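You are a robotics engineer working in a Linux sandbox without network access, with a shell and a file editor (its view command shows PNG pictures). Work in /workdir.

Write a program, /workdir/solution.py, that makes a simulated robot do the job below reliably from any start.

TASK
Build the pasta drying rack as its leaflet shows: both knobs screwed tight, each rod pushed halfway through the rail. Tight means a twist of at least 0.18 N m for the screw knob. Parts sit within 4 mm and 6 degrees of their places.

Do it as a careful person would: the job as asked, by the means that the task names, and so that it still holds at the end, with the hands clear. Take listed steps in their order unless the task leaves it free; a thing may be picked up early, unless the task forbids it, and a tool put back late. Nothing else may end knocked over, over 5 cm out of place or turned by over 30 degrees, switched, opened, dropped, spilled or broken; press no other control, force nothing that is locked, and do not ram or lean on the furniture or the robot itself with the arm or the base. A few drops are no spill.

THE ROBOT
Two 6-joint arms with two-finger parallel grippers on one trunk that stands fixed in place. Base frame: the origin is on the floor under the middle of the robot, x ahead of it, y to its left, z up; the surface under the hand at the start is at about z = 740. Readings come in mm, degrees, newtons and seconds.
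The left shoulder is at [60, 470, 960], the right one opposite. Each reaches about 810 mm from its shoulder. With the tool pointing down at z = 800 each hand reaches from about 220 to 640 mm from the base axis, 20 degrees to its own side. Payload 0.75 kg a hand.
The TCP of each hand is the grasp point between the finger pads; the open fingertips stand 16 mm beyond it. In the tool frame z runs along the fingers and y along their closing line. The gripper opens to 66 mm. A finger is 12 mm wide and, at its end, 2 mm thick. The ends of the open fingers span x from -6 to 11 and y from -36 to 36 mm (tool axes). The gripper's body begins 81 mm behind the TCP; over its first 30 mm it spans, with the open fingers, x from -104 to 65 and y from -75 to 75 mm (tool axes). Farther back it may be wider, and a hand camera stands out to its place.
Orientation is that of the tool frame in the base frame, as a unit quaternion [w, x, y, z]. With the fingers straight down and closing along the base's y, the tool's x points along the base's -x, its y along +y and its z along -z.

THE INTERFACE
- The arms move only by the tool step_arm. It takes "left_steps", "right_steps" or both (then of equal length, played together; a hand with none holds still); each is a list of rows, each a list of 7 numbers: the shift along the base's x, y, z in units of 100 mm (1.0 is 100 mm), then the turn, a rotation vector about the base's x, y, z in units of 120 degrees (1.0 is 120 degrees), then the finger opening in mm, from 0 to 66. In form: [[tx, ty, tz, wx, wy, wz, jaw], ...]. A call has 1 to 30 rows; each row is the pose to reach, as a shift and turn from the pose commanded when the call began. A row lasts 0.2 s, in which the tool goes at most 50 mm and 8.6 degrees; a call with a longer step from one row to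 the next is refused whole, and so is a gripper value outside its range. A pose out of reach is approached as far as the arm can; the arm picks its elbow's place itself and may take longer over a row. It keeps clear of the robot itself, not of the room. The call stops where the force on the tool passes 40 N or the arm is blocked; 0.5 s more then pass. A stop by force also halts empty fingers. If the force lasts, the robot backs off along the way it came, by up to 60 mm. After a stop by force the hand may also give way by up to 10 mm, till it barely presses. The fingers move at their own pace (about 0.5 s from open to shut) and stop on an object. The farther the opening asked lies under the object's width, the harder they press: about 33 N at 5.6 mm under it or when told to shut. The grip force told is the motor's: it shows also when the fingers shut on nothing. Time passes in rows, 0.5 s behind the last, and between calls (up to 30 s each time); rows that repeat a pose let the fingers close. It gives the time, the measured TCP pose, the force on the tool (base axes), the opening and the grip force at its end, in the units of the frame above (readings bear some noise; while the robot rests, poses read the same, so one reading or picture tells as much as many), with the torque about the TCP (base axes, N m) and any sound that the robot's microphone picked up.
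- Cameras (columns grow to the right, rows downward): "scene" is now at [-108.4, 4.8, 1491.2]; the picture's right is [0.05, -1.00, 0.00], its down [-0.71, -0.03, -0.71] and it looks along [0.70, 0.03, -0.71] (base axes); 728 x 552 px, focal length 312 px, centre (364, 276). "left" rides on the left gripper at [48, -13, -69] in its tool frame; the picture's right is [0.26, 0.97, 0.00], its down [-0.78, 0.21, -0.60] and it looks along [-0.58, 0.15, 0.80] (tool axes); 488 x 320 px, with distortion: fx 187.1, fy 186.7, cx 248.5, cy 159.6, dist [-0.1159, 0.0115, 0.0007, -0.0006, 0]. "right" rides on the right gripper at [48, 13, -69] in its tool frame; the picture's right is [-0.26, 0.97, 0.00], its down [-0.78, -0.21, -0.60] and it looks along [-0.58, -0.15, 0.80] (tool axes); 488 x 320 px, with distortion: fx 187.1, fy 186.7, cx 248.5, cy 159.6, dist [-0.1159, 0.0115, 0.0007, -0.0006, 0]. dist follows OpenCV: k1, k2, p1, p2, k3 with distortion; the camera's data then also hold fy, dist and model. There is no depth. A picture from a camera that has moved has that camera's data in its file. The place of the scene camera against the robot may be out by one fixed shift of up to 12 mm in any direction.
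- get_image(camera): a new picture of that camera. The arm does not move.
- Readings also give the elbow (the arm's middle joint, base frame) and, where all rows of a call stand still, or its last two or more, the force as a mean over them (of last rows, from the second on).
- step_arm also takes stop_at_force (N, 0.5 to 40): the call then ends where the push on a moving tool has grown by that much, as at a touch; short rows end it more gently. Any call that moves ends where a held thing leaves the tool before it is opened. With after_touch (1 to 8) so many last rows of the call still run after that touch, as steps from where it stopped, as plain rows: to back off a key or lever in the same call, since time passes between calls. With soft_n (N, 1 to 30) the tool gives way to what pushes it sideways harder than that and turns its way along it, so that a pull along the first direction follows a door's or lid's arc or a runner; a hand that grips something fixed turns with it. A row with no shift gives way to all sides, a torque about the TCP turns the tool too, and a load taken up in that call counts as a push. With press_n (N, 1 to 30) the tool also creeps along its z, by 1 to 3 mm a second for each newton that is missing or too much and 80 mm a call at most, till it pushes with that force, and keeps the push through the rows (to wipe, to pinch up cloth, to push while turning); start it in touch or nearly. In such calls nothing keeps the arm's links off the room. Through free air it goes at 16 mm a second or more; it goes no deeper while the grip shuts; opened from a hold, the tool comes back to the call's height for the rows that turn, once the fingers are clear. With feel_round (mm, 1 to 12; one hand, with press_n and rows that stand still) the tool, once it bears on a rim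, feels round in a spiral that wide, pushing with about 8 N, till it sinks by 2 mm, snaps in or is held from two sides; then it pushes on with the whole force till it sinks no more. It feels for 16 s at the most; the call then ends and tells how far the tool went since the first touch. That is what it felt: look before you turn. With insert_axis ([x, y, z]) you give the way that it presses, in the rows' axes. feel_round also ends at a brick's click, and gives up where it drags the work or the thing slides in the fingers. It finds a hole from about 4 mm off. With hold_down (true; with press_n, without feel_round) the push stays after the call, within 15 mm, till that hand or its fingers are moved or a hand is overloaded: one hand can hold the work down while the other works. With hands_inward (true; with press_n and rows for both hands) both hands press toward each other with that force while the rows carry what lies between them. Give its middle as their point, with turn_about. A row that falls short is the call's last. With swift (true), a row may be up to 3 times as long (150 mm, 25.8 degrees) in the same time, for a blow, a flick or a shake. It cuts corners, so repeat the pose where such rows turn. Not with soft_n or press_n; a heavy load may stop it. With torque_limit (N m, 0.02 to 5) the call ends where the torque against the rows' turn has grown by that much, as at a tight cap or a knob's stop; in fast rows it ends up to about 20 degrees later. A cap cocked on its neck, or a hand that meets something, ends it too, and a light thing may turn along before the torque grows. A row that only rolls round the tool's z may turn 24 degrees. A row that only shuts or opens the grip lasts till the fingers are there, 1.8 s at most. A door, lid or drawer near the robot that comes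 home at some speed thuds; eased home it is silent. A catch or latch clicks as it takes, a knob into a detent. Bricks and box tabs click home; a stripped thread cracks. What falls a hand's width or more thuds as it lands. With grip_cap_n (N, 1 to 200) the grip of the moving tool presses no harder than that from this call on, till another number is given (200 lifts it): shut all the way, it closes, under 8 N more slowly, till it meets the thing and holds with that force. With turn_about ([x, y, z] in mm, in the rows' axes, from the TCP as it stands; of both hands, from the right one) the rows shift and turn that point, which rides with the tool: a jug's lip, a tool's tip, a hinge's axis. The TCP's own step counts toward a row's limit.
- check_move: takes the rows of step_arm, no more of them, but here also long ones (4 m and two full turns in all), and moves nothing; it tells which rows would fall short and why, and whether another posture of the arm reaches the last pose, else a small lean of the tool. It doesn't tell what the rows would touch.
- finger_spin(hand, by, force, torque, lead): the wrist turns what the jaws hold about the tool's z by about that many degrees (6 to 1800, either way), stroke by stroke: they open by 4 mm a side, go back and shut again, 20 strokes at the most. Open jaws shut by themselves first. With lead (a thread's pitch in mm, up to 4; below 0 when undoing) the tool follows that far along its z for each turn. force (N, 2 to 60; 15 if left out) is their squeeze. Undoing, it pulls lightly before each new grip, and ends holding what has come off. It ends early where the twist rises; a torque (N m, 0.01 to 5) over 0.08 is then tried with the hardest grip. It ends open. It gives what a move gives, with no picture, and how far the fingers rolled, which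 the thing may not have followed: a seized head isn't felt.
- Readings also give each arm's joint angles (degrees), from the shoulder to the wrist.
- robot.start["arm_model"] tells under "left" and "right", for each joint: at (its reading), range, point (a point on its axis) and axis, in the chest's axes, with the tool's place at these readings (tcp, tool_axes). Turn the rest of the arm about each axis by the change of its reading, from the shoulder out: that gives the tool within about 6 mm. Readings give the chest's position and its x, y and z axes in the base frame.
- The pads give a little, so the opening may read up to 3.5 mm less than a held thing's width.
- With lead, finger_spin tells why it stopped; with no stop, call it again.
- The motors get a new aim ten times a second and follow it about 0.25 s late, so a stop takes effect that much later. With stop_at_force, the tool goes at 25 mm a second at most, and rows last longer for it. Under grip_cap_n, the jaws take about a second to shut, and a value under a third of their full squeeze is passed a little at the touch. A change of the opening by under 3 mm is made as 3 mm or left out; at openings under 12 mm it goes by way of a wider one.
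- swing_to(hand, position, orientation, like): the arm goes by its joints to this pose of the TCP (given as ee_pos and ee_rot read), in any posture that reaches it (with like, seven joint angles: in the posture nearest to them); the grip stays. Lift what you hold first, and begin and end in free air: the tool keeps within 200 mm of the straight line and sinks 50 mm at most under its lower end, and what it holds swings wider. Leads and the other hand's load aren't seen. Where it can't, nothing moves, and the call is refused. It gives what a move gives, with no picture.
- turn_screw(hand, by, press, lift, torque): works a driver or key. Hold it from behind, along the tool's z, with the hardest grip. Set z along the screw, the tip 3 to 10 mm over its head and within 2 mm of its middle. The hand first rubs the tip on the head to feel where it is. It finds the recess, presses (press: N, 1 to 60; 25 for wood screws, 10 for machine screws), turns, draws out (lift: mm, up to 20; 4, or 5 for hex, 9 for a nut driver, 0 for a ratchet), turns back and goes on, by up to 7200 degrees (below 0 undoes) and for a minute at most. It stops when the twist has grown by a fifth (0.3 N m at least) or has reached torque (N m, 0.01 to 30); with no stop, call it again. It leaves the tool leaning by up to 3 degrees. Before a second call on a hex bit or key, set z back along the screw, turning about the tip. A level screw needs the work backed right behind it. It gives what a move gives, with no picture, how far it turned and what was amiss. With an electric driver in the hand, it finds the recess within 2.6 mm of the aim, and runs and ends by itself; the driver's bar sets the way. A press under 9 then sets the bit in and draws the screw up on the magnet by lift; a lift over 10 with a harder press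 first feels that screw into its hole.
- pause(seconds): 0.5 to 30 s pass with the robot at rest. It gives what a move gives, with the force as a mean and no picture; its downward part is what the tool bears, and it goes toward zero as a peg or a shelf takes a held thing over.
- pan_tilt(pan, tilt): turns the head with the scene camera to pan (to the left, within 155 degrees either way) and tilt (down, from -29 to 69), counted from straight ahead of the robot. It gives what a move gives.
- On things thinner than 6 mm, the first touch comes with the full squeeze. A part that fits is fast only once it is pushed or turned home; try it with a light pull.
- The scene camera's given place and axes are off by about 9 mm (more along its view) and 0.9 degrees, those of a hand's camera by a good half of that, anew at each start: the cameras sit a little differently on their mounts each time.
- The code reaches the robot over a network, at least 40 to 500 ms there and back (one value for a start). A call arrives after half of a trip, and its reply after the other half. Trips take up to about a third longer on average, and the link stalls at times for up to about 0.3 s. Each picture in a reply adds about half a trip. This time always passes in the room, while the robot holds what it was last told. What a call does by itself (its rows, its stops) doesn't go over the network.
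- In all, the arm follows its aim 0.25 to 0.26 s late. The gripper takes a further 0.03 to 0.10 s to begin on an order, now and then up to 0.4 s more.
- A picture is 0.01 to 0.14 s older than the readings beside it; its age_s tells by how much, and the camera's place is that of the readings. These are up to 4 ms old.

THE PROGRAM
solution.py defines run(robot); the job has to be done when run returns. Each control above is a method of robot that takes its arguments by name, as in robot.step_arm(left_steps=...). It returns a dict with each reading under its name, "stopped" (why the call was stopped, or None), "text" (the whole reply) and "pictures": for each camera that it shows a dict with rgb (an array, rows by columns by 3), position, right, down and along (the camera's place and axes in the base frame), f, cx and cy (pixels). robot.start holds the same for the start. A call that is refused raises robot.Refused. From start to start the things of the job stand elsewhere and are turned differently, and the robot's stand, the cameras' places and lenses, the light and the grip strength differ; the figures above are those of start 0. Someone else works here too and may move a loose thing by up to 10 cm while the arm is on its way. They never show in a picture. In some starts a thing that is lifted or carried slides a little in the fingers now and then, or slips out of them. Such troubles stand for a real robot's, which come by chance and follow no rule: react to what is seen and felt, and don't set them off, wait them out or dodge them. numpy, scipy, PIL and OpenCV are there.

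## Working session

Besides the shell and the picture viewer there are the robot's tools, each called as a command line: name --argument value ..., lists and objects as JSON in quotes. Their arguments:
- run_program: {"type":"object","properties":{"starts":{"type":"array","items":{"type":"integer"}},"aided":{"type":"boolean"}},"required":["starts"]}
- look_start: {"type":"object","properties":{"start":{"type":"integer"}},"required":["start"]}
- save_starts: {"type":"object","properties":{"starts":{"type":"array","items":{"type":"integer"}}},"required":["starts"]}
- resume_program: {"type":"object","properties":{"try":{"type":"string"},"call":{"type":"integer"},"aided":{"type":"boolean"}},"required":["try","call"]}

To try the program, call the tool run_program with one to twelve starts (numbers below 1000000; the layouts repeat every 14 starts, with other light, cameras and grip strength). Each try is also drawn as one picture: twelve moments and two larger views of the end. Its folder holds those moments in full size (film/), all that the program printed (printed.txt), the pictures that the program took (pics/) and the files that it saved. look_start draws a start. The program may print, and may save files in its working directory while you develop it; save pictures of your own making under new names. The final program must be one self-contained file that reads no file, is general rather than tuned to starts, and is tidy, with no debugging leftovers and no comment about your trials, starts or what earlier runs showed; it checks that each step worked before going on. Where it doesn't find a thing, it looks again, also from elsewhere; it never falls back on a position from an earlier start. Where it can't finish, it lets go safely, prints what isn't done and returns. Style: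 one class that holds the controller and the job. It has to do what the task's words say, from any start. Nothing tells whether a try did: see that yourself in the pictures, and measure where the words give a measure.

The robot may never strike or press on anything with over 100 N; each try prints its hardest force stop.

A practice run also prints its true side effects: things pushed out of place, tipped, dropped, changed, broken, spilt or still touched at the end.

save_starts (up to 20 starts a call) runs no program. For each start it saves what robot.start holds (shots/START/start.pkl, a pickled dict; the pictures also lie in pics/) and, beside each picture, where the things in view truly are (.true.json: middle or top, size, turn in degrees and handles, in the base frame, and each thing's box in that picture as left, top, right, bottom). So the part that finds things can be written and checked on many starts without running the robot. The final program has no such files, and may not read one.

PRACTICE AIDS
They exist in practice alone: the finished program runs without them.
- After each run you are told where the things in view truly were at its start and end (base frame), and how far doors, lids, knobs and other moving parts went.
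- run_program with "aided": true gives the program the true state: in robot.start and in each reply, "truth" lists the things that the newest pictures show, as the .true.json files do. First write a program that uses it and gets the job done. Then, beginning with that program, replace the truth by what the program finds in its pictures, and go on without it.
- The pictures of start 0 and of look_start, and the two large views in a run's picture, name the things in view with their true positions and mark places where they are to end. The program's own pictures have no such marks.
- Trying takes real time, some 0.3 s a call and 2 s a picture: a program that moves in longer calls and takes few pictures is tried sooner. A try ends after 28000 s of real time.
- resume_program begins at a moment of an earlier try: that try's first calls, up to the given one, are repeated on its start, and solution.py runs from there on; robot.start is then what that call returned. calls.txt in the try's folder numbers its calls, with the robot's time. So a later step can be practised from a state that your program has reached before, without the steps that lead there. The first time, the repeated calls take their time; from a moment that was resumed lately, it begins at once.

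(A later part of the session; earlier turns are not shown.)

```bash
cd /workdir; cat src/a_geom.py
```

```text
"""Builds the pasta drying rack: posts, rail, knobs, then rods.

Lengths are in mm and angles in degrees. A pose is a 4x4 matrix, a twist a shift and a
rotation vector. One Kalman filter holds the arms' and cameras' errors and the pose of every
part; it is fed by fitting the parts' outlines to the edges in the pictures.
"""
from types import SimpleNamespace

import cv2
import numpy as np
from scipy.sparse.csgraph import dijkstra
from scipy.spatial.transform import Rotation

DEG = np.pi / 180
X, Y, Z = AXES = np.eye(3)
TABLE = 740.0
HANDS = ("left", "right")
SIDE = {"left": 1, "right": -1}
OTHER = {"left": "right", "right": "left"}
OPEN, PAD, BACK = 66.0, 9 * Z, 55.0


class Setback(Exception):
    """A step did not work out and has to be tried afresh."""


def cheapest(plans):
    return min(filter(None, plans), key=lambda plan: plan.cost, default=None)


# ---------------------------------------------------------------- poses

def unit(v):
    return v / np.maximum(np.linalg.norm(v, axis=-1, keepdims=True), 1e-9)


def pose(shift=(0, 0, 0), turn=(0, 0, 0)):
    """Pose(s) from a shift and a rotation vector."""
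    shift, turn = np.broadcast_arrays(np.asarray(shift, float), np.asarray(turn, float))
    T = np.zeros(shift.shape[:-1] + (4, 4))
    R = Rotation.from_rotvec(turn.reshape(-1, 3) * DEG).as_matrix()
    T[..., :3, :3] = R.reshape(shift.shape + (3,))
    T[..., :3, 3] = shift
    T[..., 3, 3] = 1
    return T


def about(axis, angle):
    """Turn(s) about one axis."""
    return pose(turn=np.multiply.outer(angle, axis))


def turns(axis, n):
    return about(axis, np.arange(n) * 360 / n)


def twist(T):
    return np.r_[T[:3, 3], Rotation.from_matrix(T[:3, :3]).as_rotvec() / DEG]


def nudge(d):
    return pose(d[..., :3], d[..., 3:])


def inv(T):
    return np.linalg.inv(T)


def carry(T, points):
    """Points (n, 3) moved by pose(s) T."""
    return points @ np.swapaxes(T[..., :3, :3], -1, -2) + T[..., None, :3, 3]


def adjoint(T):
    """Maps a twist in the frame T to the same twist in the outer frame."""
    R = T[:3, :3]
    return np.block([[R, np.cross(T[:3, 3], R.T).T * DEG], [np.zeros((3, 3)), R]])


def gap(A, B):
    """Distance and angle between two poses."""
    d = twist(inv(A) @ B)
    return np.linalg.norm(d[:3]), np.linalg.norm(d[3:])


# ---------------------------------------------------------------- the arm

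SHOULDER = {h: np.array([60.0, 470.0 * SIDE[h], 960.0]) for h in HANDS}
UPPER_ARM, FOREARM, WRIST = np.array([59.55, 0, 300]), 300.0, 199.7
JOINT_RANGE = np.array([[-170, 170], [-95, 67], [18, 165], [-170, 170], [10, 113], [-170, 170]])
HOME = np.array([10.0, -20, 90, 0, 90, 0])
JOINT_AXIS = (2, 1, 1, 0, 1, 0)
PLATFORM = (pose((-110, 0, TABLE)), np.array([290, 700, 95]))
MAST = (pose((-150, 0, 1100)), np.array([80, 150, 500]))
PEDESTAL = 75.0

# Standard deviations: joint offsets and their give under gravity, what these leave unexplained,
# the noise of a camera's pose, and the error of an outline.
JOINT_ERRORS = [1.2, 1.2, 1.2, 3, 3, 3, 0.01, 0.6, 0.5, 0.4, 0.4, 0.01]
SAG = np.array([0, 1.6, 0.6, 0.2, 0.2, 0])
FRICTION = np.array([0.17, 0.3, 0.15, 0.15, 0.2, 0.3])
LOAD_FRICTION = np.array([0, 0.9, 0.35, 0.1, 0.1, 0])
STIFFNESS = np.array([2.0, 3.0, 3.0, 0.5, 1.0, 0.5])
WOBBLE = [0.4, 0.4, 0.4, 0.1, 0.1, 0.1]
SHOT = [0.15, 0.15, 0.15, 0.06, 0.06, 0.06]
MODEL_ERROR = [0.15, 0.15, 0.15, 0.06, 0.06, 0.06]


def joint_signs(hand):
    s = -SIDE[hand]
    return np.array([s, 1, 1, s, 1, s])


def links(hand, q):
    """Frames behind each of the six joints, and the tool's, for joint angles q (..., 6)."""
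    angles = (q - [0, 0, 90, 0, 0, 0]) * joint_signs(hand)
    offsets = (SHOULDER[hand], 0 * X, UPPER_ARM, 0 * X, FOREARM * X, 0 * X)
    frames, T = [], np.eye(4)
    for j, offset in enumerate(offsets):
        T = T @ pose(offset, np.multiply.outer(angles[..., j], AXES[JOINT_AXIS[j]]))
        frames.append(T)
    return np.stack(frames + [T @ pose(WRIST * X, 90 * Y)], -3)


def tool_pose(hand, q):
    return links(hand, q)[..., 6, :, :]


def joint_twists(hand, F):
    """The twist that a degree of each joint makes, for the frames F."""
    return np.transpose([adjoint(F[j])[:, 3 + JOINT_AXIS[j]] for j in range(6)]) * joint_signs(hand)


def joint_angles(hand, T):
    """Joint angles for tool pose(s) T, elbow up and wrist bent down; NaN out of reach."""
    w = T[..., :3, 3] - WRIST * T[..., :3, 2] - SHOULDER[hand]
    d, a = np.linalg.norm(w, axis=-1), np.linalg.norm(UPPER_ARM)
    crank = np.arctan2(UPPER_ARM[0], UPPER_ARM[2])
    with np.errstate(invalid="ignore"):
        lift = np.arcsin(w[..., 2] / d) + np.arccos((a * a + d * d - FOREARM**2) / (2 * a * d))
        bend = np.arccos((a * a + FOREARM**2 - d * d) / (2 * a * FOREARM))
    arm = np.stack([np.arctan2(w[..., 1], w[..., 0]), np.pi / 2 - lift - crank,
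                    np.pi - bend + crank], -1) / DEG
    known = np.nan_to_num(arm)
    M = inv(about(Z, known[..., 0]) @ about(Y, known[..., 1] + known[..., 2] - 90))
    M = M @ T @ about(Y, -90)
    wrist = np.stack([np.arctan2(M[..., 1, 0], -M[..., 2, 0]),
                      np.arccos(np.clip(M[..., 0, 0], -1, 1)),
                      np.arctan2(M[..., 0, 1], M[..., 0, 2])], -1) / DEG
    return np.concatenate([arm, wrist], -1) * joint_signs(hand)


def loads(hand, q):
    """Gravity's torque on each joint, in parts of its largest."""
    F = links(hand, q)
    masses = [(1, UPPER_ARM * 0.7, 0.8), (2, 150 * X, 0.7), (6, -110 * Z, 1.0)]
    torque = np.zeros(np.shape(q))
    for link, centre, kg in masses:
        at = carry(F[..., link, :, :], centre[None])[..., 0, :]
        for j in range(min(link, 5) + 1):
            lever = np.cross(at - F[..., j, :3, 3], -Z)
            torque[..., j] += kg * (lever * F[..., j, :3, JOINT_AXIS[j]]).sum(-1)
    return torque * joint_signs(hand) / [1, 1100, 500, 90, 90, 90]


def chain(a, b, ra, rb, n):
    """A row of balls (x, y, z, radius)."""
    return np.linspace([*a, ra], [*b, rb], n)


def hand_balls(hand, opening):
    """Balls that cover the gripper, in the tool frame."""
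    finger = np.vstack([chain((2.5 + 2.5 * s, 2, 13), (2.5 + 17 * s, 16, -53), 4.5, 12.5, 11) for s in (-1, 1)]
                       + [chain((-8, 19, -65), (8, 19, -65), 14.5, 14.5, 2)])
    finger[:, 1] += opening / 2
    body = [(-80, 0, -103, 28), (-48, 0, -112, 26), (-5, 50, -100, 30), (-5, -50, -100, 30),
            (0, 0, -110, 36), (0, 0, -150, 38), (0, 0, -195, 40), (48, -13 * SIDE[hand], -92, 20)]
    return np.vstack([finger, finger * [1, -1, 1, 1], body])


# ---------------------------------------------------------------- the parts

WOOD, SLATE, BROWN, STEEL, HOLE, BARE = range(6)
SOCKET_X, SOCKET_FLOOR, COLLAR_TOP = 130.0, 18.0, 40.0
POST_HEIGHT, STUD_TOP = 150.0, 185.0
RAIL_HEIGHT, HOLE_PITCH = 24.0, 32.0
KNOB_SEAT, THREAD, STROKE = POST_HEIGHT + RAIL_HEIGHT, 6.0, 300.0
TIGHT = 0.18 + 0.055  # N m: what the knob needs, and the wrist's own friction
ROD_HALF, LIGHT_GRIP = 110.0, 5.0
BENCH, BENCH_SKEW, TRAIL, DRAG = 360 + 25j, -10.0, 140.0, 8.0
PATIENCE = 3000.0


def outline(centre, tangent, face1, face2, radius, material, flat=False):
    """Rows that describe points on a rounded edge between two faces, or on a flat marking."""
    columns = np.broadcast_arrays(centre, tangent, face1, face2, np.array([radius, material, flat]))
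    return np.hstack(columns).astype(float)


def box_outline(centre, half, radius, material):
    rows = []
    for a in range(3):
        length = half[a] - radius - 1.5
        along = np.linspace(-length, length, int(np.clip(length / 1.5, 7, 40)))[:, None] * AXES[a]
        for s, t in ((1, 1), (1, -1), (-1, 1), (-1, -1)):
            n1, n2 = s * AXES[a - 1], t * AXES[a - 2]
            corner = centre + (n1 + n2) * (np.array(half) - radius)
            rows.append(outline(corner + along, AXES[a], n1, n2, radius, material))
    return np.vstack(rows)


def circle(axis, n):
    """Radial and tangent directions round an axis."""
    radial = turns(axis, n)[:, :3, :3] @ np.roll(axis, 1)
    return radial, np.cross(axis, radial)


def cylinder_outline(axis, low, high, radius, rounding, material, n):
    along = np.linspace(low + rounding + 1, high - rounding - 1, int(np.clip((high - low) / 3, 3, 40)))
    rows = [outline(along[:, None] * axis, axis, 0 * X, 0 * X, radius, material)]
    radial, tangent = circle(axis, n)
    for end, s in ((low, -1), (high, 1)):
        rim = (end - s * rounding) * axis + (radius - rounding) * radial
        rows.append(outline(rim, tangent, s * axis, radial, rounding, material))
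    return np.vstack(rows)


def hole_outline(centre, normal, radius, n):
    """The rim of a dark disc in wood: a hole, or the shaded end of a rod."""
    radial, tangent = circle(normal, n)
    return outline(centre + radius * radial, tangent, normal, -radial, 0, HOLE, True)


def collar_outline(x):
    along = np.linspace(-13, 13, 9)[:, None]
    return np.vstack([outline([x, 0, 39.8] + 17.6 * n + along * np.cross(Z, n), np.cross(Z, n),
                              Z, n, 0, STEEL, True) for n in (X, Y, -X, -Y)])


def lattice(xs, ys, zs):
    return np.stack(np.meshgrid(xs, ys, zs), -1).reshape(-1, 3).astype(float)


def hold(width, opening, frames, point, tilts, pad=PAD):
    """Tool poses that pinch at a point of each frame, closing along its y, tilted from its -z."""
    tools = pose(point) @ about(Y, 180.0 - np.array(tilts)) @ pose(-pad)
    return SimpleNamespace(width=width, opening=opening, grips=(frames[:, None] @ tools).reshape(-1, 4, 4))


# For each kind of part: how many there are, boxes that hold it, balls that cover it, points inside
# it, the ways it can lie on the table (the first is the usual one), the ways it is put down, the
# ways to hold it, and its outline.
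SHAPES = {
    "base": SimpleNamespace(
        count=1, material=SLATE, inset=1,
        boxes=[((0, 0, 10), (155, 55, 8))] + [((s * SOCKET_X, 0, 29), (17.8, 17.8, 11)) for s in (-1, 1)],
        balls=np.zeros((0, 4)),
        inside=lattice(np.linspace(-149, 149, 9), (-49, -32, 32, 49), [9]),
        lies=[pose()],
        holds=[hold(35, 56, turns(Z, 4), 33 * Z, range(0, 71, 10))],
        outline=np.vstack([box_outline(10 * Z, (155, 55, 8), 2.5, SLATE),
                           collar_outline(SOCKET_X), collar_outline(-SOCKET_X)])),
    "rod": SimpleNamespace(
        count=7, material=WOOD, inset=2.5,
        boxes=[((0, 0, 0), (ROD_HALF, 6, 6))],
        balls=chain(-104 * X, 104 * X, 7, 7, 17),
        inside=lattice(np.linspace(-107, 107, 15), (-1.5, 1.5), [1]),
        lies=[pose(18 * Z), pose(6 * Z), pose(22 * Z)],
        stands=[pose(6 * Z)], axis=0 * X,
        holds=[hold(12, 22, turns(Z, 2)[k:k + 1], (-45, 0, -2), range(5, 36, 5)) for k in (0, 1)]
        + [hold(12, 22, np.concatenate(about(X, [-20, 0, 20])[:, None] @ turns(Z, 2)), (-x, 0, -2), range(-30, 56, 12))
           for x in (0, 45)],
        outline=np.vstack([cylinder_outline(X, -ROD_HALF, ROD_HALF, 6, 1.5, WOOD, 16)]
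                          + [hole_outline((ROD_HALF - 0.25) * n, n, 5.35, 16) for n in (X, -X)])),
    "rail": SimpleNamespace(
        count=1, material=WOOD, inset=1,
        boxes=[((0, 0, 0), (148, 13, 12))],
        balls=chain(-137 * X, 137 * X, 16, 16, 15),
        inside=lattice(np.linspace(-143, 143, 9), (-7, 7), (-5, 7)),
        lies=[pose(12 * Z), pose(13 * Z, 90 * X)],
        stands=[pose(12 * Z)], axis=0 * X,
        holds=[hold(25, 46, np.concatenate(turns(X, 4)[:, None] @ turns(Z, 2)), (-15, 0, 2), range(-30, 51, 10))],
        outline=np.vstack([box_outline(0 * Z, (148, 13, 12), 0.3, WOOD)]
                          + [hole_outline(s * SOCKET_X * X + 12 * n, n, 3.5, 8) for s in (-1, 1) for n in (Z, -Z)]
                          + [hole_outline(k * HOLE_PITCH * X + 12 * n, n, 6.2, 12) for k in range(-3, 4) for n in (Y, -Y)])),
    "post": SimpleNamespace(
        count=2, material=WOOD, inset=1,
        boxes=[((0, 0, 75), (13, 13, 75)), ((0, 0, 167.5), (3, 3, 17.5))],
        balls=chain(14 * Z, 172 * Z, 17, 16, 9),
        inside=lattice((-7, 7), (-7, 7), np.linspace(6, 144, 8)),
        lies=[pose(), pose((-75, 0, 13), 90 * Y)],
        stands=[pose(), pose((-75, 0, 13), 90 * Y)], axis=0 * X,
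        holds=[hold(26, 50, turns(Z, 4), 126 * Z, range(-30, 61, 10)),
               hold(26, 50, turns(Z, 4), 100 * Z, range(70, 121, 10)),
               hold(6, 36, turns(Z, 36), 170 * Z, range(30, 76, 5))],
        outline=box_outline(75 * Z, (13, 13, 75), 1.2, WOOD)),
    "knob": SimpleNamespace(
        count=2, material=BROWN, inset=4.5,
        boxes=[((0, 0, 22), (16, 16, 6)), ((0, 0, 8), (10, 10, 8))],
        balls=np.array([[0, 0, 16, 18.0]]),
        inside=np.vstack([12 * circle(Z, 12)[0] + 22 * Z, 5 * circle(Z, 6)[0] + 10 * Z, [25 * Z]]),
        lies=[pose(), pose((-15, 0, 9.5), 70 * Y), pose(28 * Z, 180 * X)],
        stands=[pose(), pose((-15, 0, 9.5), 70 * Y)], axis=Z,
        holds=[hold(32, 52, turns(Z, 24), 22 * Z, tilts, 4 * Z) for tilts in ((0, 15, 30, 45, 53, 60), range(75, 151, 15))],
        outline=np.vstack([cylinder_outline(Z, 16, 28, 15.4, 2.5, BROWN, 36),
                           cylinder_outline(Z, 0, 17, 10, 1.3, BROWN, 24)])),
}


# ---------------------------------------------------------------- pictures

def camera_pose(picture):
    R = np.transpose([picture["right"], picture["down"], picture["along"]])
    return pose(picture["position"], Rotation.from_matrix(R).as_rotvec() / DEG)


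def lens_of(picture, carrier, noise):
    """A camera's data, with its pose on the frame that carries it and how much its edges scatter."""
    return SimpleNamespace(focal=np.array([picture["f"], picture.get("fy", picture["f"])]),
                           centre=np.array([picture["cx"], picture["cy"]]) - 0.5,
                           dist=picture.get("dist", np.zeros(5)), size=np.array(picture["rgb"].shape[1::-1]),
                           mount=inv(carrier) @ camera_pose(picture), noise=noise)


def project(lens, points):
    """Pixels of points in the camera's frame."""
    xy = points[..., :2] / np.maximum(points[..., 2:], 1.0)
    r2 = np.minimum((xy**2).sum(-1, keepdims=True), 9)
    k1, k2, p1, p2, k3 = lens.dist
    p = np.array([p2, p1])
    xy = xy * (1 + r2 * (k1 + r2 * (k2 + r2 * k3)) + 2 * (xy @ p)[..., None]) + r2 * p
    return xy * lens.focal + lens.centre


def in_picture(lens, points, border=4):
    uv = project(lens, points)
    inside = ((uv > border) & (uv < lens.size - 1 - border)).all(-1)
    return inside & (points[..., 2] > 15) & (points[..., 2] > 0.4 * np.linalg.norm(points, axis=-1))


def looks_like(material, colour):
    """Whether white-balanced colours can belong to a material."""
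    r, g, b = np.moveaxis(colour, -1, 0)
    light = (r + g + b) / 3
    yellow, red = (g - b) / (3 * light + 0.1), (r - g) / (3 * light + 0.1)
    if material == WOOD:
        return (yellow > 0.11 - 0.075 * light) & (red > 0.035) & (r > 0.15)
    if material == BROWN:
        return (red > 0.03) & (red < yellow + 0.1) & (yellow < 0.12 - 0.09 * light) & (light < 0.75)
    if material == BARE:
        return (np.abs(red) < 0.025) & (np.abs(yellow) < 0.035) & (light > 0.6)
    return (np.abs(red + 0.01) < 0.06) & (np.abs(yellow) < 0.08) & (light < 0.5)


def sample(image, uv):
    return cv2.remap(image, uv.astype(np.float32), None, cv2.INTER_CUBIC, borderMode=cv2.BORDER_REPLICATE)


def edge_candidates(image, uv, normal, material, reach):
    """Up to four edges of the right kind along each outward normal, in pixels from uv."""
    s = np.arange(-reach - 3, reach + 3.01, 0.5)
    line = uv[:, None] + s[:, None] * normal[:, None]
    profile = sum(sample(image, line + k * normal[:, None, ::-1] * [-1, 1]) for k in (-1, 0, 1)) / 3
    step, inner, outer = profile[:, 6:-2] - profile[:, 2:-6], profile[:, :-8], profile[:, 8:]
    rise, strength = step.mean(-1), np.linalg.norm(step, axis=-1)
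    wood_in, wood_out = looks_like(WOOD, inner), looks_like(WOOD, outer) & (outer[..., 0] > 0.5 * inner[..., 0])
    warm_in, warm_out = ((c[..., 0] - c[..., 2]) / (c.sum(-1) + 0.1) for c in (inner, outer))
    fits = np.choose(material[:, None], [
        (wood_in | (warm_in > 0.06) & (warm_out < 0.035)) & ~wood_out,
        looks_like(SLATE, inner) & ~wood_out & (rise > 0.12),
        ((warm_in > 0.03) | (inner.mean(-1) < 0.15)) & (rise > 0.05 + 0.15 * inner.mean(-1)),
        ~wood_in & looks_like(SLATE, outer) & (rise < -0.08),
        wood_in & (rise < -0.25 * inner.mean(-1))])
    a, b, c = strength[:, :-2], strength[:, 1:-1], strength[:, 2:]
    peak = (b > a) & (b >= c) & (b > 0.1) & fits[:, 1:-1]
    found = np.where(peak, s[5:-5] + 0.25 * (a - c) / np.minimum(a - 2 * b + c, -1e-6), 1e3)
    nearest = np.argsort(np.abs(found), axis=1)[:, :4]
    return np.take_along_axis(found, nearest, 1), np.take_along_axis(np.sign(rise[:, 1:-1]), nearest, 1)


def rays(lens):
    """Directions, in the camera's frame, of every second pixel."""
    uv = lattice(*(np.arange(0, n, 2) + 0.5 for n in lens.size), [0])[:, :2]
    xy = (uv - lens.centre) / lens.focal
    for _ in range(25):
        xy += (uv - project(lens, np.c_[xy, np.ones(len(xy))] * 10)) / lens.focal
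    return unit(np.c_[xy, np.ones(len(xy))])


def hidden(points, eye, boxes, balls):
    """Which lines of sight from points (..., 3) to the eye meet a box or a ball."""
    ray = eye - points
    length = np.linalg.norm(ray, axis=-1, keepdims=True)
    ray = ray / length
    along = ray @ balls[:, :3].T - (ray * points).sum(-1, keepdims=True)
    away = (balls[:, :3]**2).sum(-1) - 2 * points @ balls[:, :3].T + (points**2).sum(-1, keepdims=True)
    along_ray = np.clip(along, 0, length - 12)
    blocked = (away - along_ray * (2 * along - along_ray) < balls[:, 3]**2).any(-1)
    for T, half in boxes:
        start, d = (points - T[:3, 3]) @ T[:3, :3], ray @ T[:3, :3] + 1e-9
        enter = ((-np.sign(d) * half - start) / d).max(-1)
        leave = ((np.sign(d) * half - start) / d).min(-1)
        blocked |= (leave > np.maximum(enter, 0.5)) & (enter < length[..., 0])
    return blocked
```

```bash
cd /workdir; cat src/b_see.py
```

```text
class PastaRack:
    """The controller and the job."""

    def __init__(self, robot):
        self.robot = robot
        self.rng = np.random.default_rng(0)
        self.nodes, self.P = {}, np.zeros((0, 0))
        self.white, self.fixtures = {}, {"platform": PLATFORM, "mast": MAST}
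        self.aim, self.jaw, self.width = {}, {hand: OPEN for hand in HANDS}, {}
        self.heading = {hand: np.ones(6, int) for hand in HANDS}
        self.trim = {hand: np.zeros((2, 6)) for hand in HANDS}
        self.barred, self.bumped = {hand: [] for hand in HANDS}, None
        self.seats, self.tight, self.suspects, self.bench, self.unrest = {}, set(), set(), pose(), 0
        self.q, self.opening, self.errors, self.visited = {}, {}, {}, {hand: [HOME] for hand in HANDS}
        for hand in HANDS:
            self.add(hand, hand + " stand", pose(), WOBBLE)
        self.read(robot.start)
        self.lens = {hand: lens_of(robot.start["pictures"][hand], tool_pose(hand, self.q[hand]), 1) for hand in HANDS}
        self.uncalibrate()

    # ------------------------------------------------------------ the filter

    def add(self, name, parent, T, sigma, kind=None):
        """Enters a frame into the filter, or enters it anew, with fresh uncertainty."""
        if name in self.nodes:
            slot = self.nodes[name].slot
        else:
            slot = slice(len(self.P), len(self.P) + len(sigma))
            self.P = np.pad(self.P, (0, len(sigma)))
        self.P[slot], self.P[:, slot] = 0, 0
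        self.P[slot, slot] = np.diag(np.square(sigma)) if np.ndim(sigma) == 1 else sigma
        self.nodes[name] = SimpleNamespace(parent=parent, T=T, slot=slot, kind=kind)
        return self.nodes[name]

    def uncalibrate(self):
        """Takes the arms and cameras to be as they are told, with all the errors that they may have."""
        self.lens.pop("scene", None)
        for hand in HANDS:
            self.add(hand + " stand", None, pose(SHOULDER[hand]), [5, 5, 5, 0.3, 0.3, 0.01])
            self.add(hand + " camera", hand, self.lens[hand].mount, [4, 4, 9, 0.5, 0.5, 0.5])
            self.errors[hand] = self.add(hand + " joints", None, None, JOINT_ERRORS)
            self.errors[hand].value = np.zeros(12)

    def read(self, reply):
        self.reply, self.halted = reply, reply["stopped"] or "out of reach" in reply["text"]
        for hand in HANDS:
            w, *xyz = reply[hand + "_ee_rot"]
            told = pose(reply[hand + "_ee_pos"], Rotation.from_quat([*xyz, w]).as_rotvec() / DEG)
            self.locate(hand, np.delete(np.array(reply[hand + "_joint angles"], float), 2), 0.035, told)
            self.opening[hand] = reply[hand + "_gripper_width"]

    def locate(self, hand, q, sigma, told):
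        """Takes in joint angles of some accuracy, refined by the tool's pose as it is told."""
        F = links(hand, q)
        weight = np.array([10, 10, 10, 15, 15, 15])
        J = adjoint(inv(F[6])) @ joint_twists(hand, F) * weight[:, None]
        q = q + np.linalg.solve(J.T @ J + np.eye(6) / sigma**2, J.T @ (twist(inv(F[6]) @ told) * weight))
        node, keep = self.nodes[hand], np.exp(-np.linalg.norm(q - self.q.get(hand, q)) / 80)
        node.T = nudge(keep * twist(node.T))
        self.P[node.slot] *= keep
        self.P[:, node.slot] *= keep
        self.P[node.slot, node.slot] += (1 - keep**2) * np.diag(np.square(WOBBLE))
        self.q[hand] = q

    def true_angles(self, hand, q):
        offset, give = self.errors[hand].value.reshape(2, 6)
        return q + offset + give * loads(hand, q)

    def true_links(self, hand, q):
        stand = self.nodes[hand + " stand"].T @ pose(-SHOULDER[hand])
        F = stand @ links(hand, self.true_angles(hand, q))
        F[..., 6, :, :] = F[..., 6, :, :] @ self.nodes[hand].T
        return F

    def where(self, name):
        if name is None:
            return np.eye(4)
        if name in HANDS:
            return self.true_links(name, self.q[name])[6]
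        return self.where(self.nodes[name].parent) @ self.nodes[name].T

    def sensitivity(self, name):
        """How a frame moves, as a twist in the base frame, with each entry of the state."""
        if name is None:
            return np.zeros((6, len(self.P)))
        node = self.nodes[name]
        G = self.sensitivity(node.parent)
        G[:, node.slot] += adjoint(self.where(name))
        if name in HANDS:
            J = joint_twists(name, self.true_links(name, self.q[name]))
            G[:, self.errors[name].slot] = np.hstack([J, J * loads(name, self.q[name])])
        return G

    def relative(self, name, viewer):
        """A frame's pose in another one, and how that pose moves with the state."""
        T = self.where(name)
        G = adjoint(inv(T)) @ (self.sensitivity(name) - self.sensitivity(viewer))
        return inv(self.where(viewer)) @ T, G

    def doubt(self, name, viewer):
        G = self.relative(name, viewer)[1]
        return G @ self.P @ G.T

    def fuse(self, name, viewer, measured, information, gradient):
        """Iterated Kalman update with a measurement of one frame's pose in another."""
        total = np.zeros(len(self.P))
        for _ in range(3):
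            T, G = self.relative(name, viewer)
            gain = self.P @ G.T @ inv(np.eye(6) + information @ G @ self.P @ G.T)
            step = gain @ (gradient + information @ (G @ total - twist(inv(measured) @ T))) - total
            total += step
            for node in self.nodes.values():
                if node.T is None:
                    node.value += step[node.slot]
                else:
                    node.T = node.T @ nudge(step[node.slot])
        self.P -= gain @ information @ G @ self.P
        self.P = (self.P + self.P.T) / 2

    # ------------------------------------------------------------ seeing

    def parts(self, kind=None):
        return [n for n, node in self.nodes.items() if node.kind and kind in (None, node.kind)]

    def loose(self, kind=None):
        return [n for n in self.parts(kind) if self.nodes[n].parent is None]

    def mounted(self, kind=None):
        return [n for n in self.parts(kind) if self.nodes[n].parent not in (None, *HANDS)]

    def boxes(self, names, grow=0.0):
        return [(T @ pose(centre), np.add(half, grow)) for n in names for T in [self.where(n)]
                for centre, half in SHAPES[self.nodes[n].kind].boxes]

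    def balls(self, hand, q=None, opening=None, load=None):
        """Balls that cover an arm at joint angles q, and those of its load (in the tool frame)."""
        F = self.true_links(hand, self.q[hand] if q is None else q)
        tool = hand_balls(hand, self.opening[hand] if opening is None else opening)
        groups = [(1, np.vstack([chain(0 * X, 300 * Z, 50, 35, 6), [*UPPER_ARM, 50]])), (2, chain(0 * X, 250 * X, 50, 42, 6)),
                  (6, tool if load is None else np.vstack([tool, load]))]
        centres = np.concatenate([carry(F[..., k, :, :], b[:, :3]) for k, b in groups], -2)
        radii = np.concatenate([b[:, 3] for _, b in groups])
        return np.concatenate([centres, np.broadcast_to(radii[:, None], centres[..., :1].shape)], -1)

    def photo(self, camera):
        """A picture, white-balanced on the bare table."""
        picture = self.robot.get_image(camera=camera)["pictures"][camera]
        if camera in HANDS:
            self.locate(camera, self.q[camera], 0.3, camera_pose(picture) @ inv(self.lens[camera].mount))
        elif camera not in self.lens:
            self.lens[camera] = lens_of(picture, pose(), 3)
            self.add(camera + " camera", None, self.lens[camera].mount, [8, 8, 16, 0.8, 0.8, 0.8])
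        self.add("shot", camera + " camera", pose(), SHOT)
        view = SimpleNamespace(camera=camera, lens=self.lens[camera])
        self.refresh(view)
        table = lattice(np.arange(240, 760, 15), np.arange(-400, 500, 15), [TABLE])
        table = carry(inv(view.T), table[~hidden(table, view.T[:3, 3], self.boxes(self.parts(), 10), view.balls)])
        u, v = project(view.lens, table[in_picture(view.lens, table)]).astype(int).T
        if len(u) > 60 or camera not in self.white:
            colours = picture["rgb"][v, u].astype(np.float32)
            self.white[camera] = np.median(colours[colours.sum(1) >= np.median(colours.sum(1))], 0)
        view.image = picture["rgb"] / self.white[camera]
        return view

    def refresh(self, view):
        """Notes where the camera, the arms and the base are for the newest picture."""
        view.T, view.balls = self.where("shot"), np.vstack([self.balls(h) for h in HANDS])
        view.base = self.where("base 1") if "base 1" in self.parts() else None
        view.doubt = self.doubt("shot", None if view.base is None else "base 1")

    def align(self, views):
        """Shifts earlier pictures by what has been learnt about the base's place since."""
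        for view in views:
            if view.base is not None:
                shift = self.where("base 1") @ inv(view.base)
                view.T, view.base, view.balls[:, :3] = shift @ view.T, shift @ view.base, carry(shift, view.balls[:, :3])

    def surroundings(self, but=None):
        """The boxes of the parts, and of the wooden ones, against which wood shows no edge."""
        names = [n for n in self.parts() if n != but]
        return self.boxes(names, 1.5), self.boxes([n for n in names if SHAPES[self.nodes[n].kind].material == WOOD], 0.5)

    def contour(self, view, kind, T, surroundings):
        """The visible outline of a part at pose T, and how its pixels move outward with that pose."""
        shape, seen_from = SHAPES[kind], inv(view.T) @ T
        rows = np.vstack([shape.outline, shape.outline[shape.outline[:, 14] == 0]])
        centre, tangent, face1, face2 = rows[:, :12].reshape(-1, 4, 3).transpose(1, 0, 2)
        sight = unit(inv(seen_from)[:3, 3] - centre)
        out = unit(np.cross(tangent, sight))
        out[len(shape.outline):] *= -1
        flat = rows[:, 14] == 1
        out[flat] = face2[flat]
        keep = np.minimum((out * face1).sum(1), (out * face2).sum(1)) >= 0
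        facing = np.array([(sight * face1).sum(1), (sight * face2).sum(1)])
        keep &= (np.abs(facing).max(0) > 0.1) | ~face1.any(1)
        # Seen at a grazing angle, the slate mirrors the table.
        keep &= (facing.max(0) > 0.25) | (rows[:, 13] != SLATE)
        keep[flat] = facing[0, flat] > 0.25
        points = centre + rows[:, 12:13] * out
        keep &= in_picture(view.lens, carry(seen_from, points))
        own = [(T @ pose(c), np.subtract(half, shape.inset)) for c, half in shape.boxes]
        eye, spots, (solid, wooden) = view.T[:3, 3], carry(T, points[keep]), surroundings
        backed = hidden(spots, 11 * spots - 10 * eye, wooden, view.balls[:0]) & (rows[keep, 13] <= SLATE)
        keep[keep] = ~hidden(spots, eye, solid + own, view.balls) & ~backed
        points, tangent, out = points[keep], tangent[keep], out[keep]
        uv, ahead, beside = (project(view.lens, carry(seen_from, points + d))
                             for d in (0, 0.1 * tangent, 0.1 * out))
        normal = unit((ahead - uv)[:, ::-1] * [1, -1])
        normal *= np.sign((normal * (beside - uv)).sum(1))[:, None]
        weight = np.minimum(1, 10 * np.linalg.norm(ahead - uv, axis=1))
        moved = project(view.lens, carry(seen_from @ nudge(0.01 * np.eye(6)), points))
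        return uv, normal, rows[keep, 13].astype(int), weight, ((moved - uv) * normal).sum(-1).T / 0.01

    @staticmethod
    def temper(view, information, count):
        """A factor that allows for the likeness of neighbouring points' errors, and for the outline's."""
        return inv((1 + count / 50) * view.lens.noise**2 * np.eye(6) + information @ np.diag(np.square(MODEL_ERROR)))

    def fit(self, view, kind, start, doubt, surroundings, x=np.zeros(6), limit=30):
        """Fits a part's outline to a picture, given a pose with this covariance and a first guess."""
        prior, reach, spread = inv(doubt + 1e-6 * np.eye(6)), None, 0
        for _ in range(6):
            T = start @ nudge(x)
            uv, normal, material, weight, J = self.contour(view, kind, T, surroundings)
            if len(uv) < 8:
                return SimpleNamespace(T=start, shown=0, matched=0, share=0, wrong=0, score=0, spread=spread, shift=0)
            first = reach is None
            if first:
                spread = np.sqrt(((J @ doubt) * J).sum(1).max())
                reach = np.clip(3 * spread, 3, limit)
            found, polarity = edge_candidates(view.image, uv, normal, material, int(reach))
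            d = np.zeros(8)
            if first:
                guesses = self.rng.multivariate_normal(np.zeros(6), doubt, int(50 * reach), method="eigh")
                guesses *= min(1, reach / spread / 2.5)
                guesses[0] = 0
                miss = np.abs((guesses @ J.T)[..., None] - found).min(-1)
                score = np.exp(-miss**2 / (0.03 * reach**2 + 1)) @ weight
                d[:6] = guesses[(score - 0.1 * ((guesses @ prior) * guesses).sum(1)).argmax()]
            for k in range(7):
                pick = np.abs(found - (J @ d[:6])[:, None]).argmin(1)[:, None]
                K = np.c_[J, np.ones(len(J)), np.take_along_axis(polarity, pick, 1)]
                offset = np.take_along_axis(found, pick, 1)[:, 0]
                miss = offset - K @ d
                w = np.clip(1 - (miss / max(1.3, 0.45 * reach * 0.8**k))**2, 0, 1)**2 * weight / 0.4**2
                A, b = K.T @ (w[:, None] * K) + np.diag([0] * 6 + [16, 10]), K.T @ (w * offset)
                d = np.linalg.solve(A + np.pad(prior, (0, 2)), b - np.r_[prior @ x, 0, 0])
            x = x + d[:6]
            if reach <= 3 and not first:
                break
            reach = max(3, reach / 2.5)
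        good = np.abs(offset - K @ d) < 1
        across = (J @ d[:6])[:, None, None] + np.array([[-2.0], [2.0]])
        inner, outer = sample(view.image, uv[:, None] + across * normal[:, None]).transpose(1, 0, 2)
        wrong = (~good & (material == SHAPES[kind].material) & ~looks_like(SHAPES[kind].material, inner)
                 & (np.linalg.norm(inner - outer, axis=1) < 0.3 * outer.mean(1)) & (inner.mean(1) > 0.3))
        # The edges' brightness bias is eliminated.
        bias = A[:6, 6:] @ inv(A[6:, 6:])
        A, b = A[:6, :6] - bias @ A[6:, :6], b[:6] - bias @ b[6:]
        temper = self.temper(view, A, good.sum())
        shown = max((good | (material == SHAPES[kind].material)).sum(), 1)
        return SimpleNamespace(T=start @ nudge(x), about=T, information=temper @ A, gradient=temper @ b,
                               shown=shown, matched=good.sum(), share=good.sum() / shown, wrong=wrong.sum() / shown,
                               score=good.sum() - wrong.sum() - 0.5 * x @ prior @ x, spread=spread, shift=np.abs(J @ x).max(),
                               uv=uv, good=good, miss=offset - K @ d, bad=wrong, material=material,  # dev
                               surprise=np.sqrt(x @ prior @ x))

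    def track(self, view, names, play):
        """Updates the filter with these parts' outlines in the newest picture.

        For some parts, play holds the covariance of a shift that they may have made, along with
        all that is mounted on them.
        """
        results, shifts = {}, np.zeros_like(self.P)
        for name, covariance in play.items():
            shifts[self.nodes[name].slot, self.nodes[name].slot] = covariance
        for name in names:
            G = self.relative(name, "shot")[1]
            still, doubt = G @ self.P @ G.T, G @ (self.P + shifts) @ G.T
            given = (view, self.nodes[name].kind, self.where(name), doubt, self.surroundings(name))
            fit = self.fit(*given)
            for guess in self.rng.multivariate_normal(np.zeros(6), doubt, int(min(2 * fit.spread, 30)), method="eigh"):
                if fit.share < 0.8 or fit.wrong > 0.04:
                    fit = max(fit, self.fit(*given, guess, 12), key=lambda f: f.score)
            fit.seen = (fit.matched >= 10 + fit.shift / 2 and fit.share > min(0.35 + 0.03 * fit.shift, 0.65)
                        and fit.wrong < 0.12 and fit.surprise < 7)
            if fit.seen:
                pull = fit.gradient + fit.information @ twist(inv(self.where(name)) @ fit.about)
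                stayed, moved = (pull @ S @ np.linalg.solve(M, pull) - np.linalg.slogdet(M)[1]
                                 for S in (still, doubt) for M in [np.eye(6) + fit.information @ S])
                fit.moved = moved > stayed + 3
                if fit.moved:
                    made = shifts * G.any(0)
                    self.P, shifts = self.P + made, shifts - made
                self.fuse(name, "shot", inv(view.T) @ fit.about, fit.information, fit.gradient)
                self.refresh(view)
            results[name] = fit
        return results

    def look(self, camera, names=None, play={}):
        view = self.photo(camera)
        if self.mounted():
            slides = {n: np.diag([9, 0.04, 0.04, 0, 0.2, 0.2]) for n in self.mounted("rod")}
            play = {"base 1": self.resting(self.where("base 1"), 2, spin=1), **slides, **play}
        view.fits = self.track(view, self.parts() if names is None else names, play)
        return view

    def evidence(self, view, material, known):
        """For each pixel, how much it speaks for a part of this material that isn't known yet."""
        eye = view.T[:3, 3]
        far = eye + 2000 * rays(view.lens) @ view.T[:3, :3].T

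        def covered(boxes, balls):
            mask = np.concatenate([hidden(chunk, eye, boxes, balls) for chunk in np.array_split(far, 20)])
            mask = mask.reshape(view.lens.size[::-1] // 2).astype(np.uint8)
            return cv2.resize(mask, tuple(view.lens.size), interpolation=cv2.INTER_NEAREST) > 0

        alike = [n for n in known if SHAPES[self.nodes[n].kind].material != SLATE]
        dark = [] if material == WOOD else [box for n, box in self.fixtures.items() if n.startswith(("platform", "rest"))]
        value = np.where(looks_like(BARE, view.image), -1.5, -0.3)
        value[covered(self.boxes(known, 2), view.balls[:0])] = 0
        value[looks_like(material, view.image)] = 1
        value[covered(self.boxes(alike, 3) + dark, view.balls)] = 0
        return cv2.GaussianBlur(value, (0, 0), 0.7)

    def search(self, kind, views, count, lie):
        """Poses of up to so many parts of a kind, lying in this way, that these pictures show and the filter lacks."""
        shape, known = SHAPES[kind], self.parts()
        maps = [self.evidence(view, shape.material, known) for view in views]

        def support(points):
            total = 0
            for view, value in zip(views, maps):
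                local = carry(inv(view.T), points.reshape(-1, 3))
                uv = np.clip(project(view.lens, local).round().astype(int), 0, view.lens.size - 1)
                total = total + value[uv[:, 1], uv[:, 0]] * in_picture(view.lens, local, 0)
            return total.reshape(points.shape[:-1])

        spots = lattice(np.arange(190, 820, 3), np.arange(-600, 700, 3), [TABLE])
        spots = spots[np.argsort(-support(spots + carry(lie, shape.inside).mean(0)))[:2500]]
        x = np.c_[np.repeat(spots, 12, 0), self.rng.uniform(-180, 180, 12 * len(spots))]
        for spread in (3, 2, 1, 1):
            guesses = pose(x[:, :3], x[:, 3:] * Z) @ lie
            score = support(carry(guesses, shape.inside)).mean(1)
            cell = np.round(np.c_[x[:, :2] / 12, x[:, 3] % 180 / 20])
            order = np.argsort(-score)
            best = order[np.sort(np.unique(cell[order], axis=0, return_index=True)[1])[:300]]
            x = np.vstack([x[best], np.repeat(x[best], 20, 0)
                           + spread * self.rng.normal(size=(20 * len(best), 4)) * [1, 1, 0, 1.5]])

        def overlap(A, B, within):
            a, b = carry(A, shape.inside), carry(B, shape.inside)
            return (np.linalg.norm(a[:, None] - b, axis=-1).min(1) < within).mean()

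        tried, fitted, sure, around = [], [], [], self.surroundings()
        for T in guesses[best[score[best] > 0.3]]:
            if any(overlap(T, other, 8) > 0.4 for other in tried) or any(overlap(T, other, 12) for other in sure):
                continue
            if len(tried) == 6 + 3 * count or len(sure) == count:
                break
            tried.append(T)
            for view in views + views:
                fit = self.fit(view, kind, T, self.resting(T, 2.5), around)
                T = fit.T if fit.share > 0.45 else T
            fits = [self.fit(view, kind, T, self.resting(T, 2.5) + self.leeway(view, T), around) for view in views]
            share, wrong = self.tally(fits)
            if share > 0.7 and wrong < (0.12 if kind == "base" else 0.06):
                fitted.append((sum(1.5 * f.matched - 0.5 * f.shown for f in fits), T))
                sure += [T] * int(share > 0.8 and wrong < 0.02)
        found = []
        for _, T in sorted(fitted, key=lambda g: -g[0]):
            if len(found) < count and not any(overlap(T, other, 12) for other in found):
                found.append(T)
        return found

    @staticmethod
    def tally(fits):
        """The share of an outline that the best two pictures bear out, and the share that all of them gainsay."""
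        best = sorted(fits, key=lambda f: f.matched / (f.shown + 15))[-2:]
        return (sum(f.matched for f in best) / (sum(f.shown for f in best) + 10),
                sum(f.wrong * f.shown for f in fits) / (sum(f.shown for f in fits) + 1))

    @staticmethod
    def leeway(view, T):
        """Covariance of the pose T in a picture whose camera has not been fixed by the base."""
        A = adjoint(inv(T) @ view.T)
        return A @ view.doubt @ A.T * (view.base is None)

    @staticmethod
    def resting(T, sigma, level=0.05, spin=None):
        """Covariance, in its own frame, of a part that lies on the table at about this pose."""
        turn = np.kron(np.eye(2), T[:3, :3].T)
        return turn @ np.diag(np.square([sigma, sigma, level, level, level, spin or sigma])) @ turn.T
```

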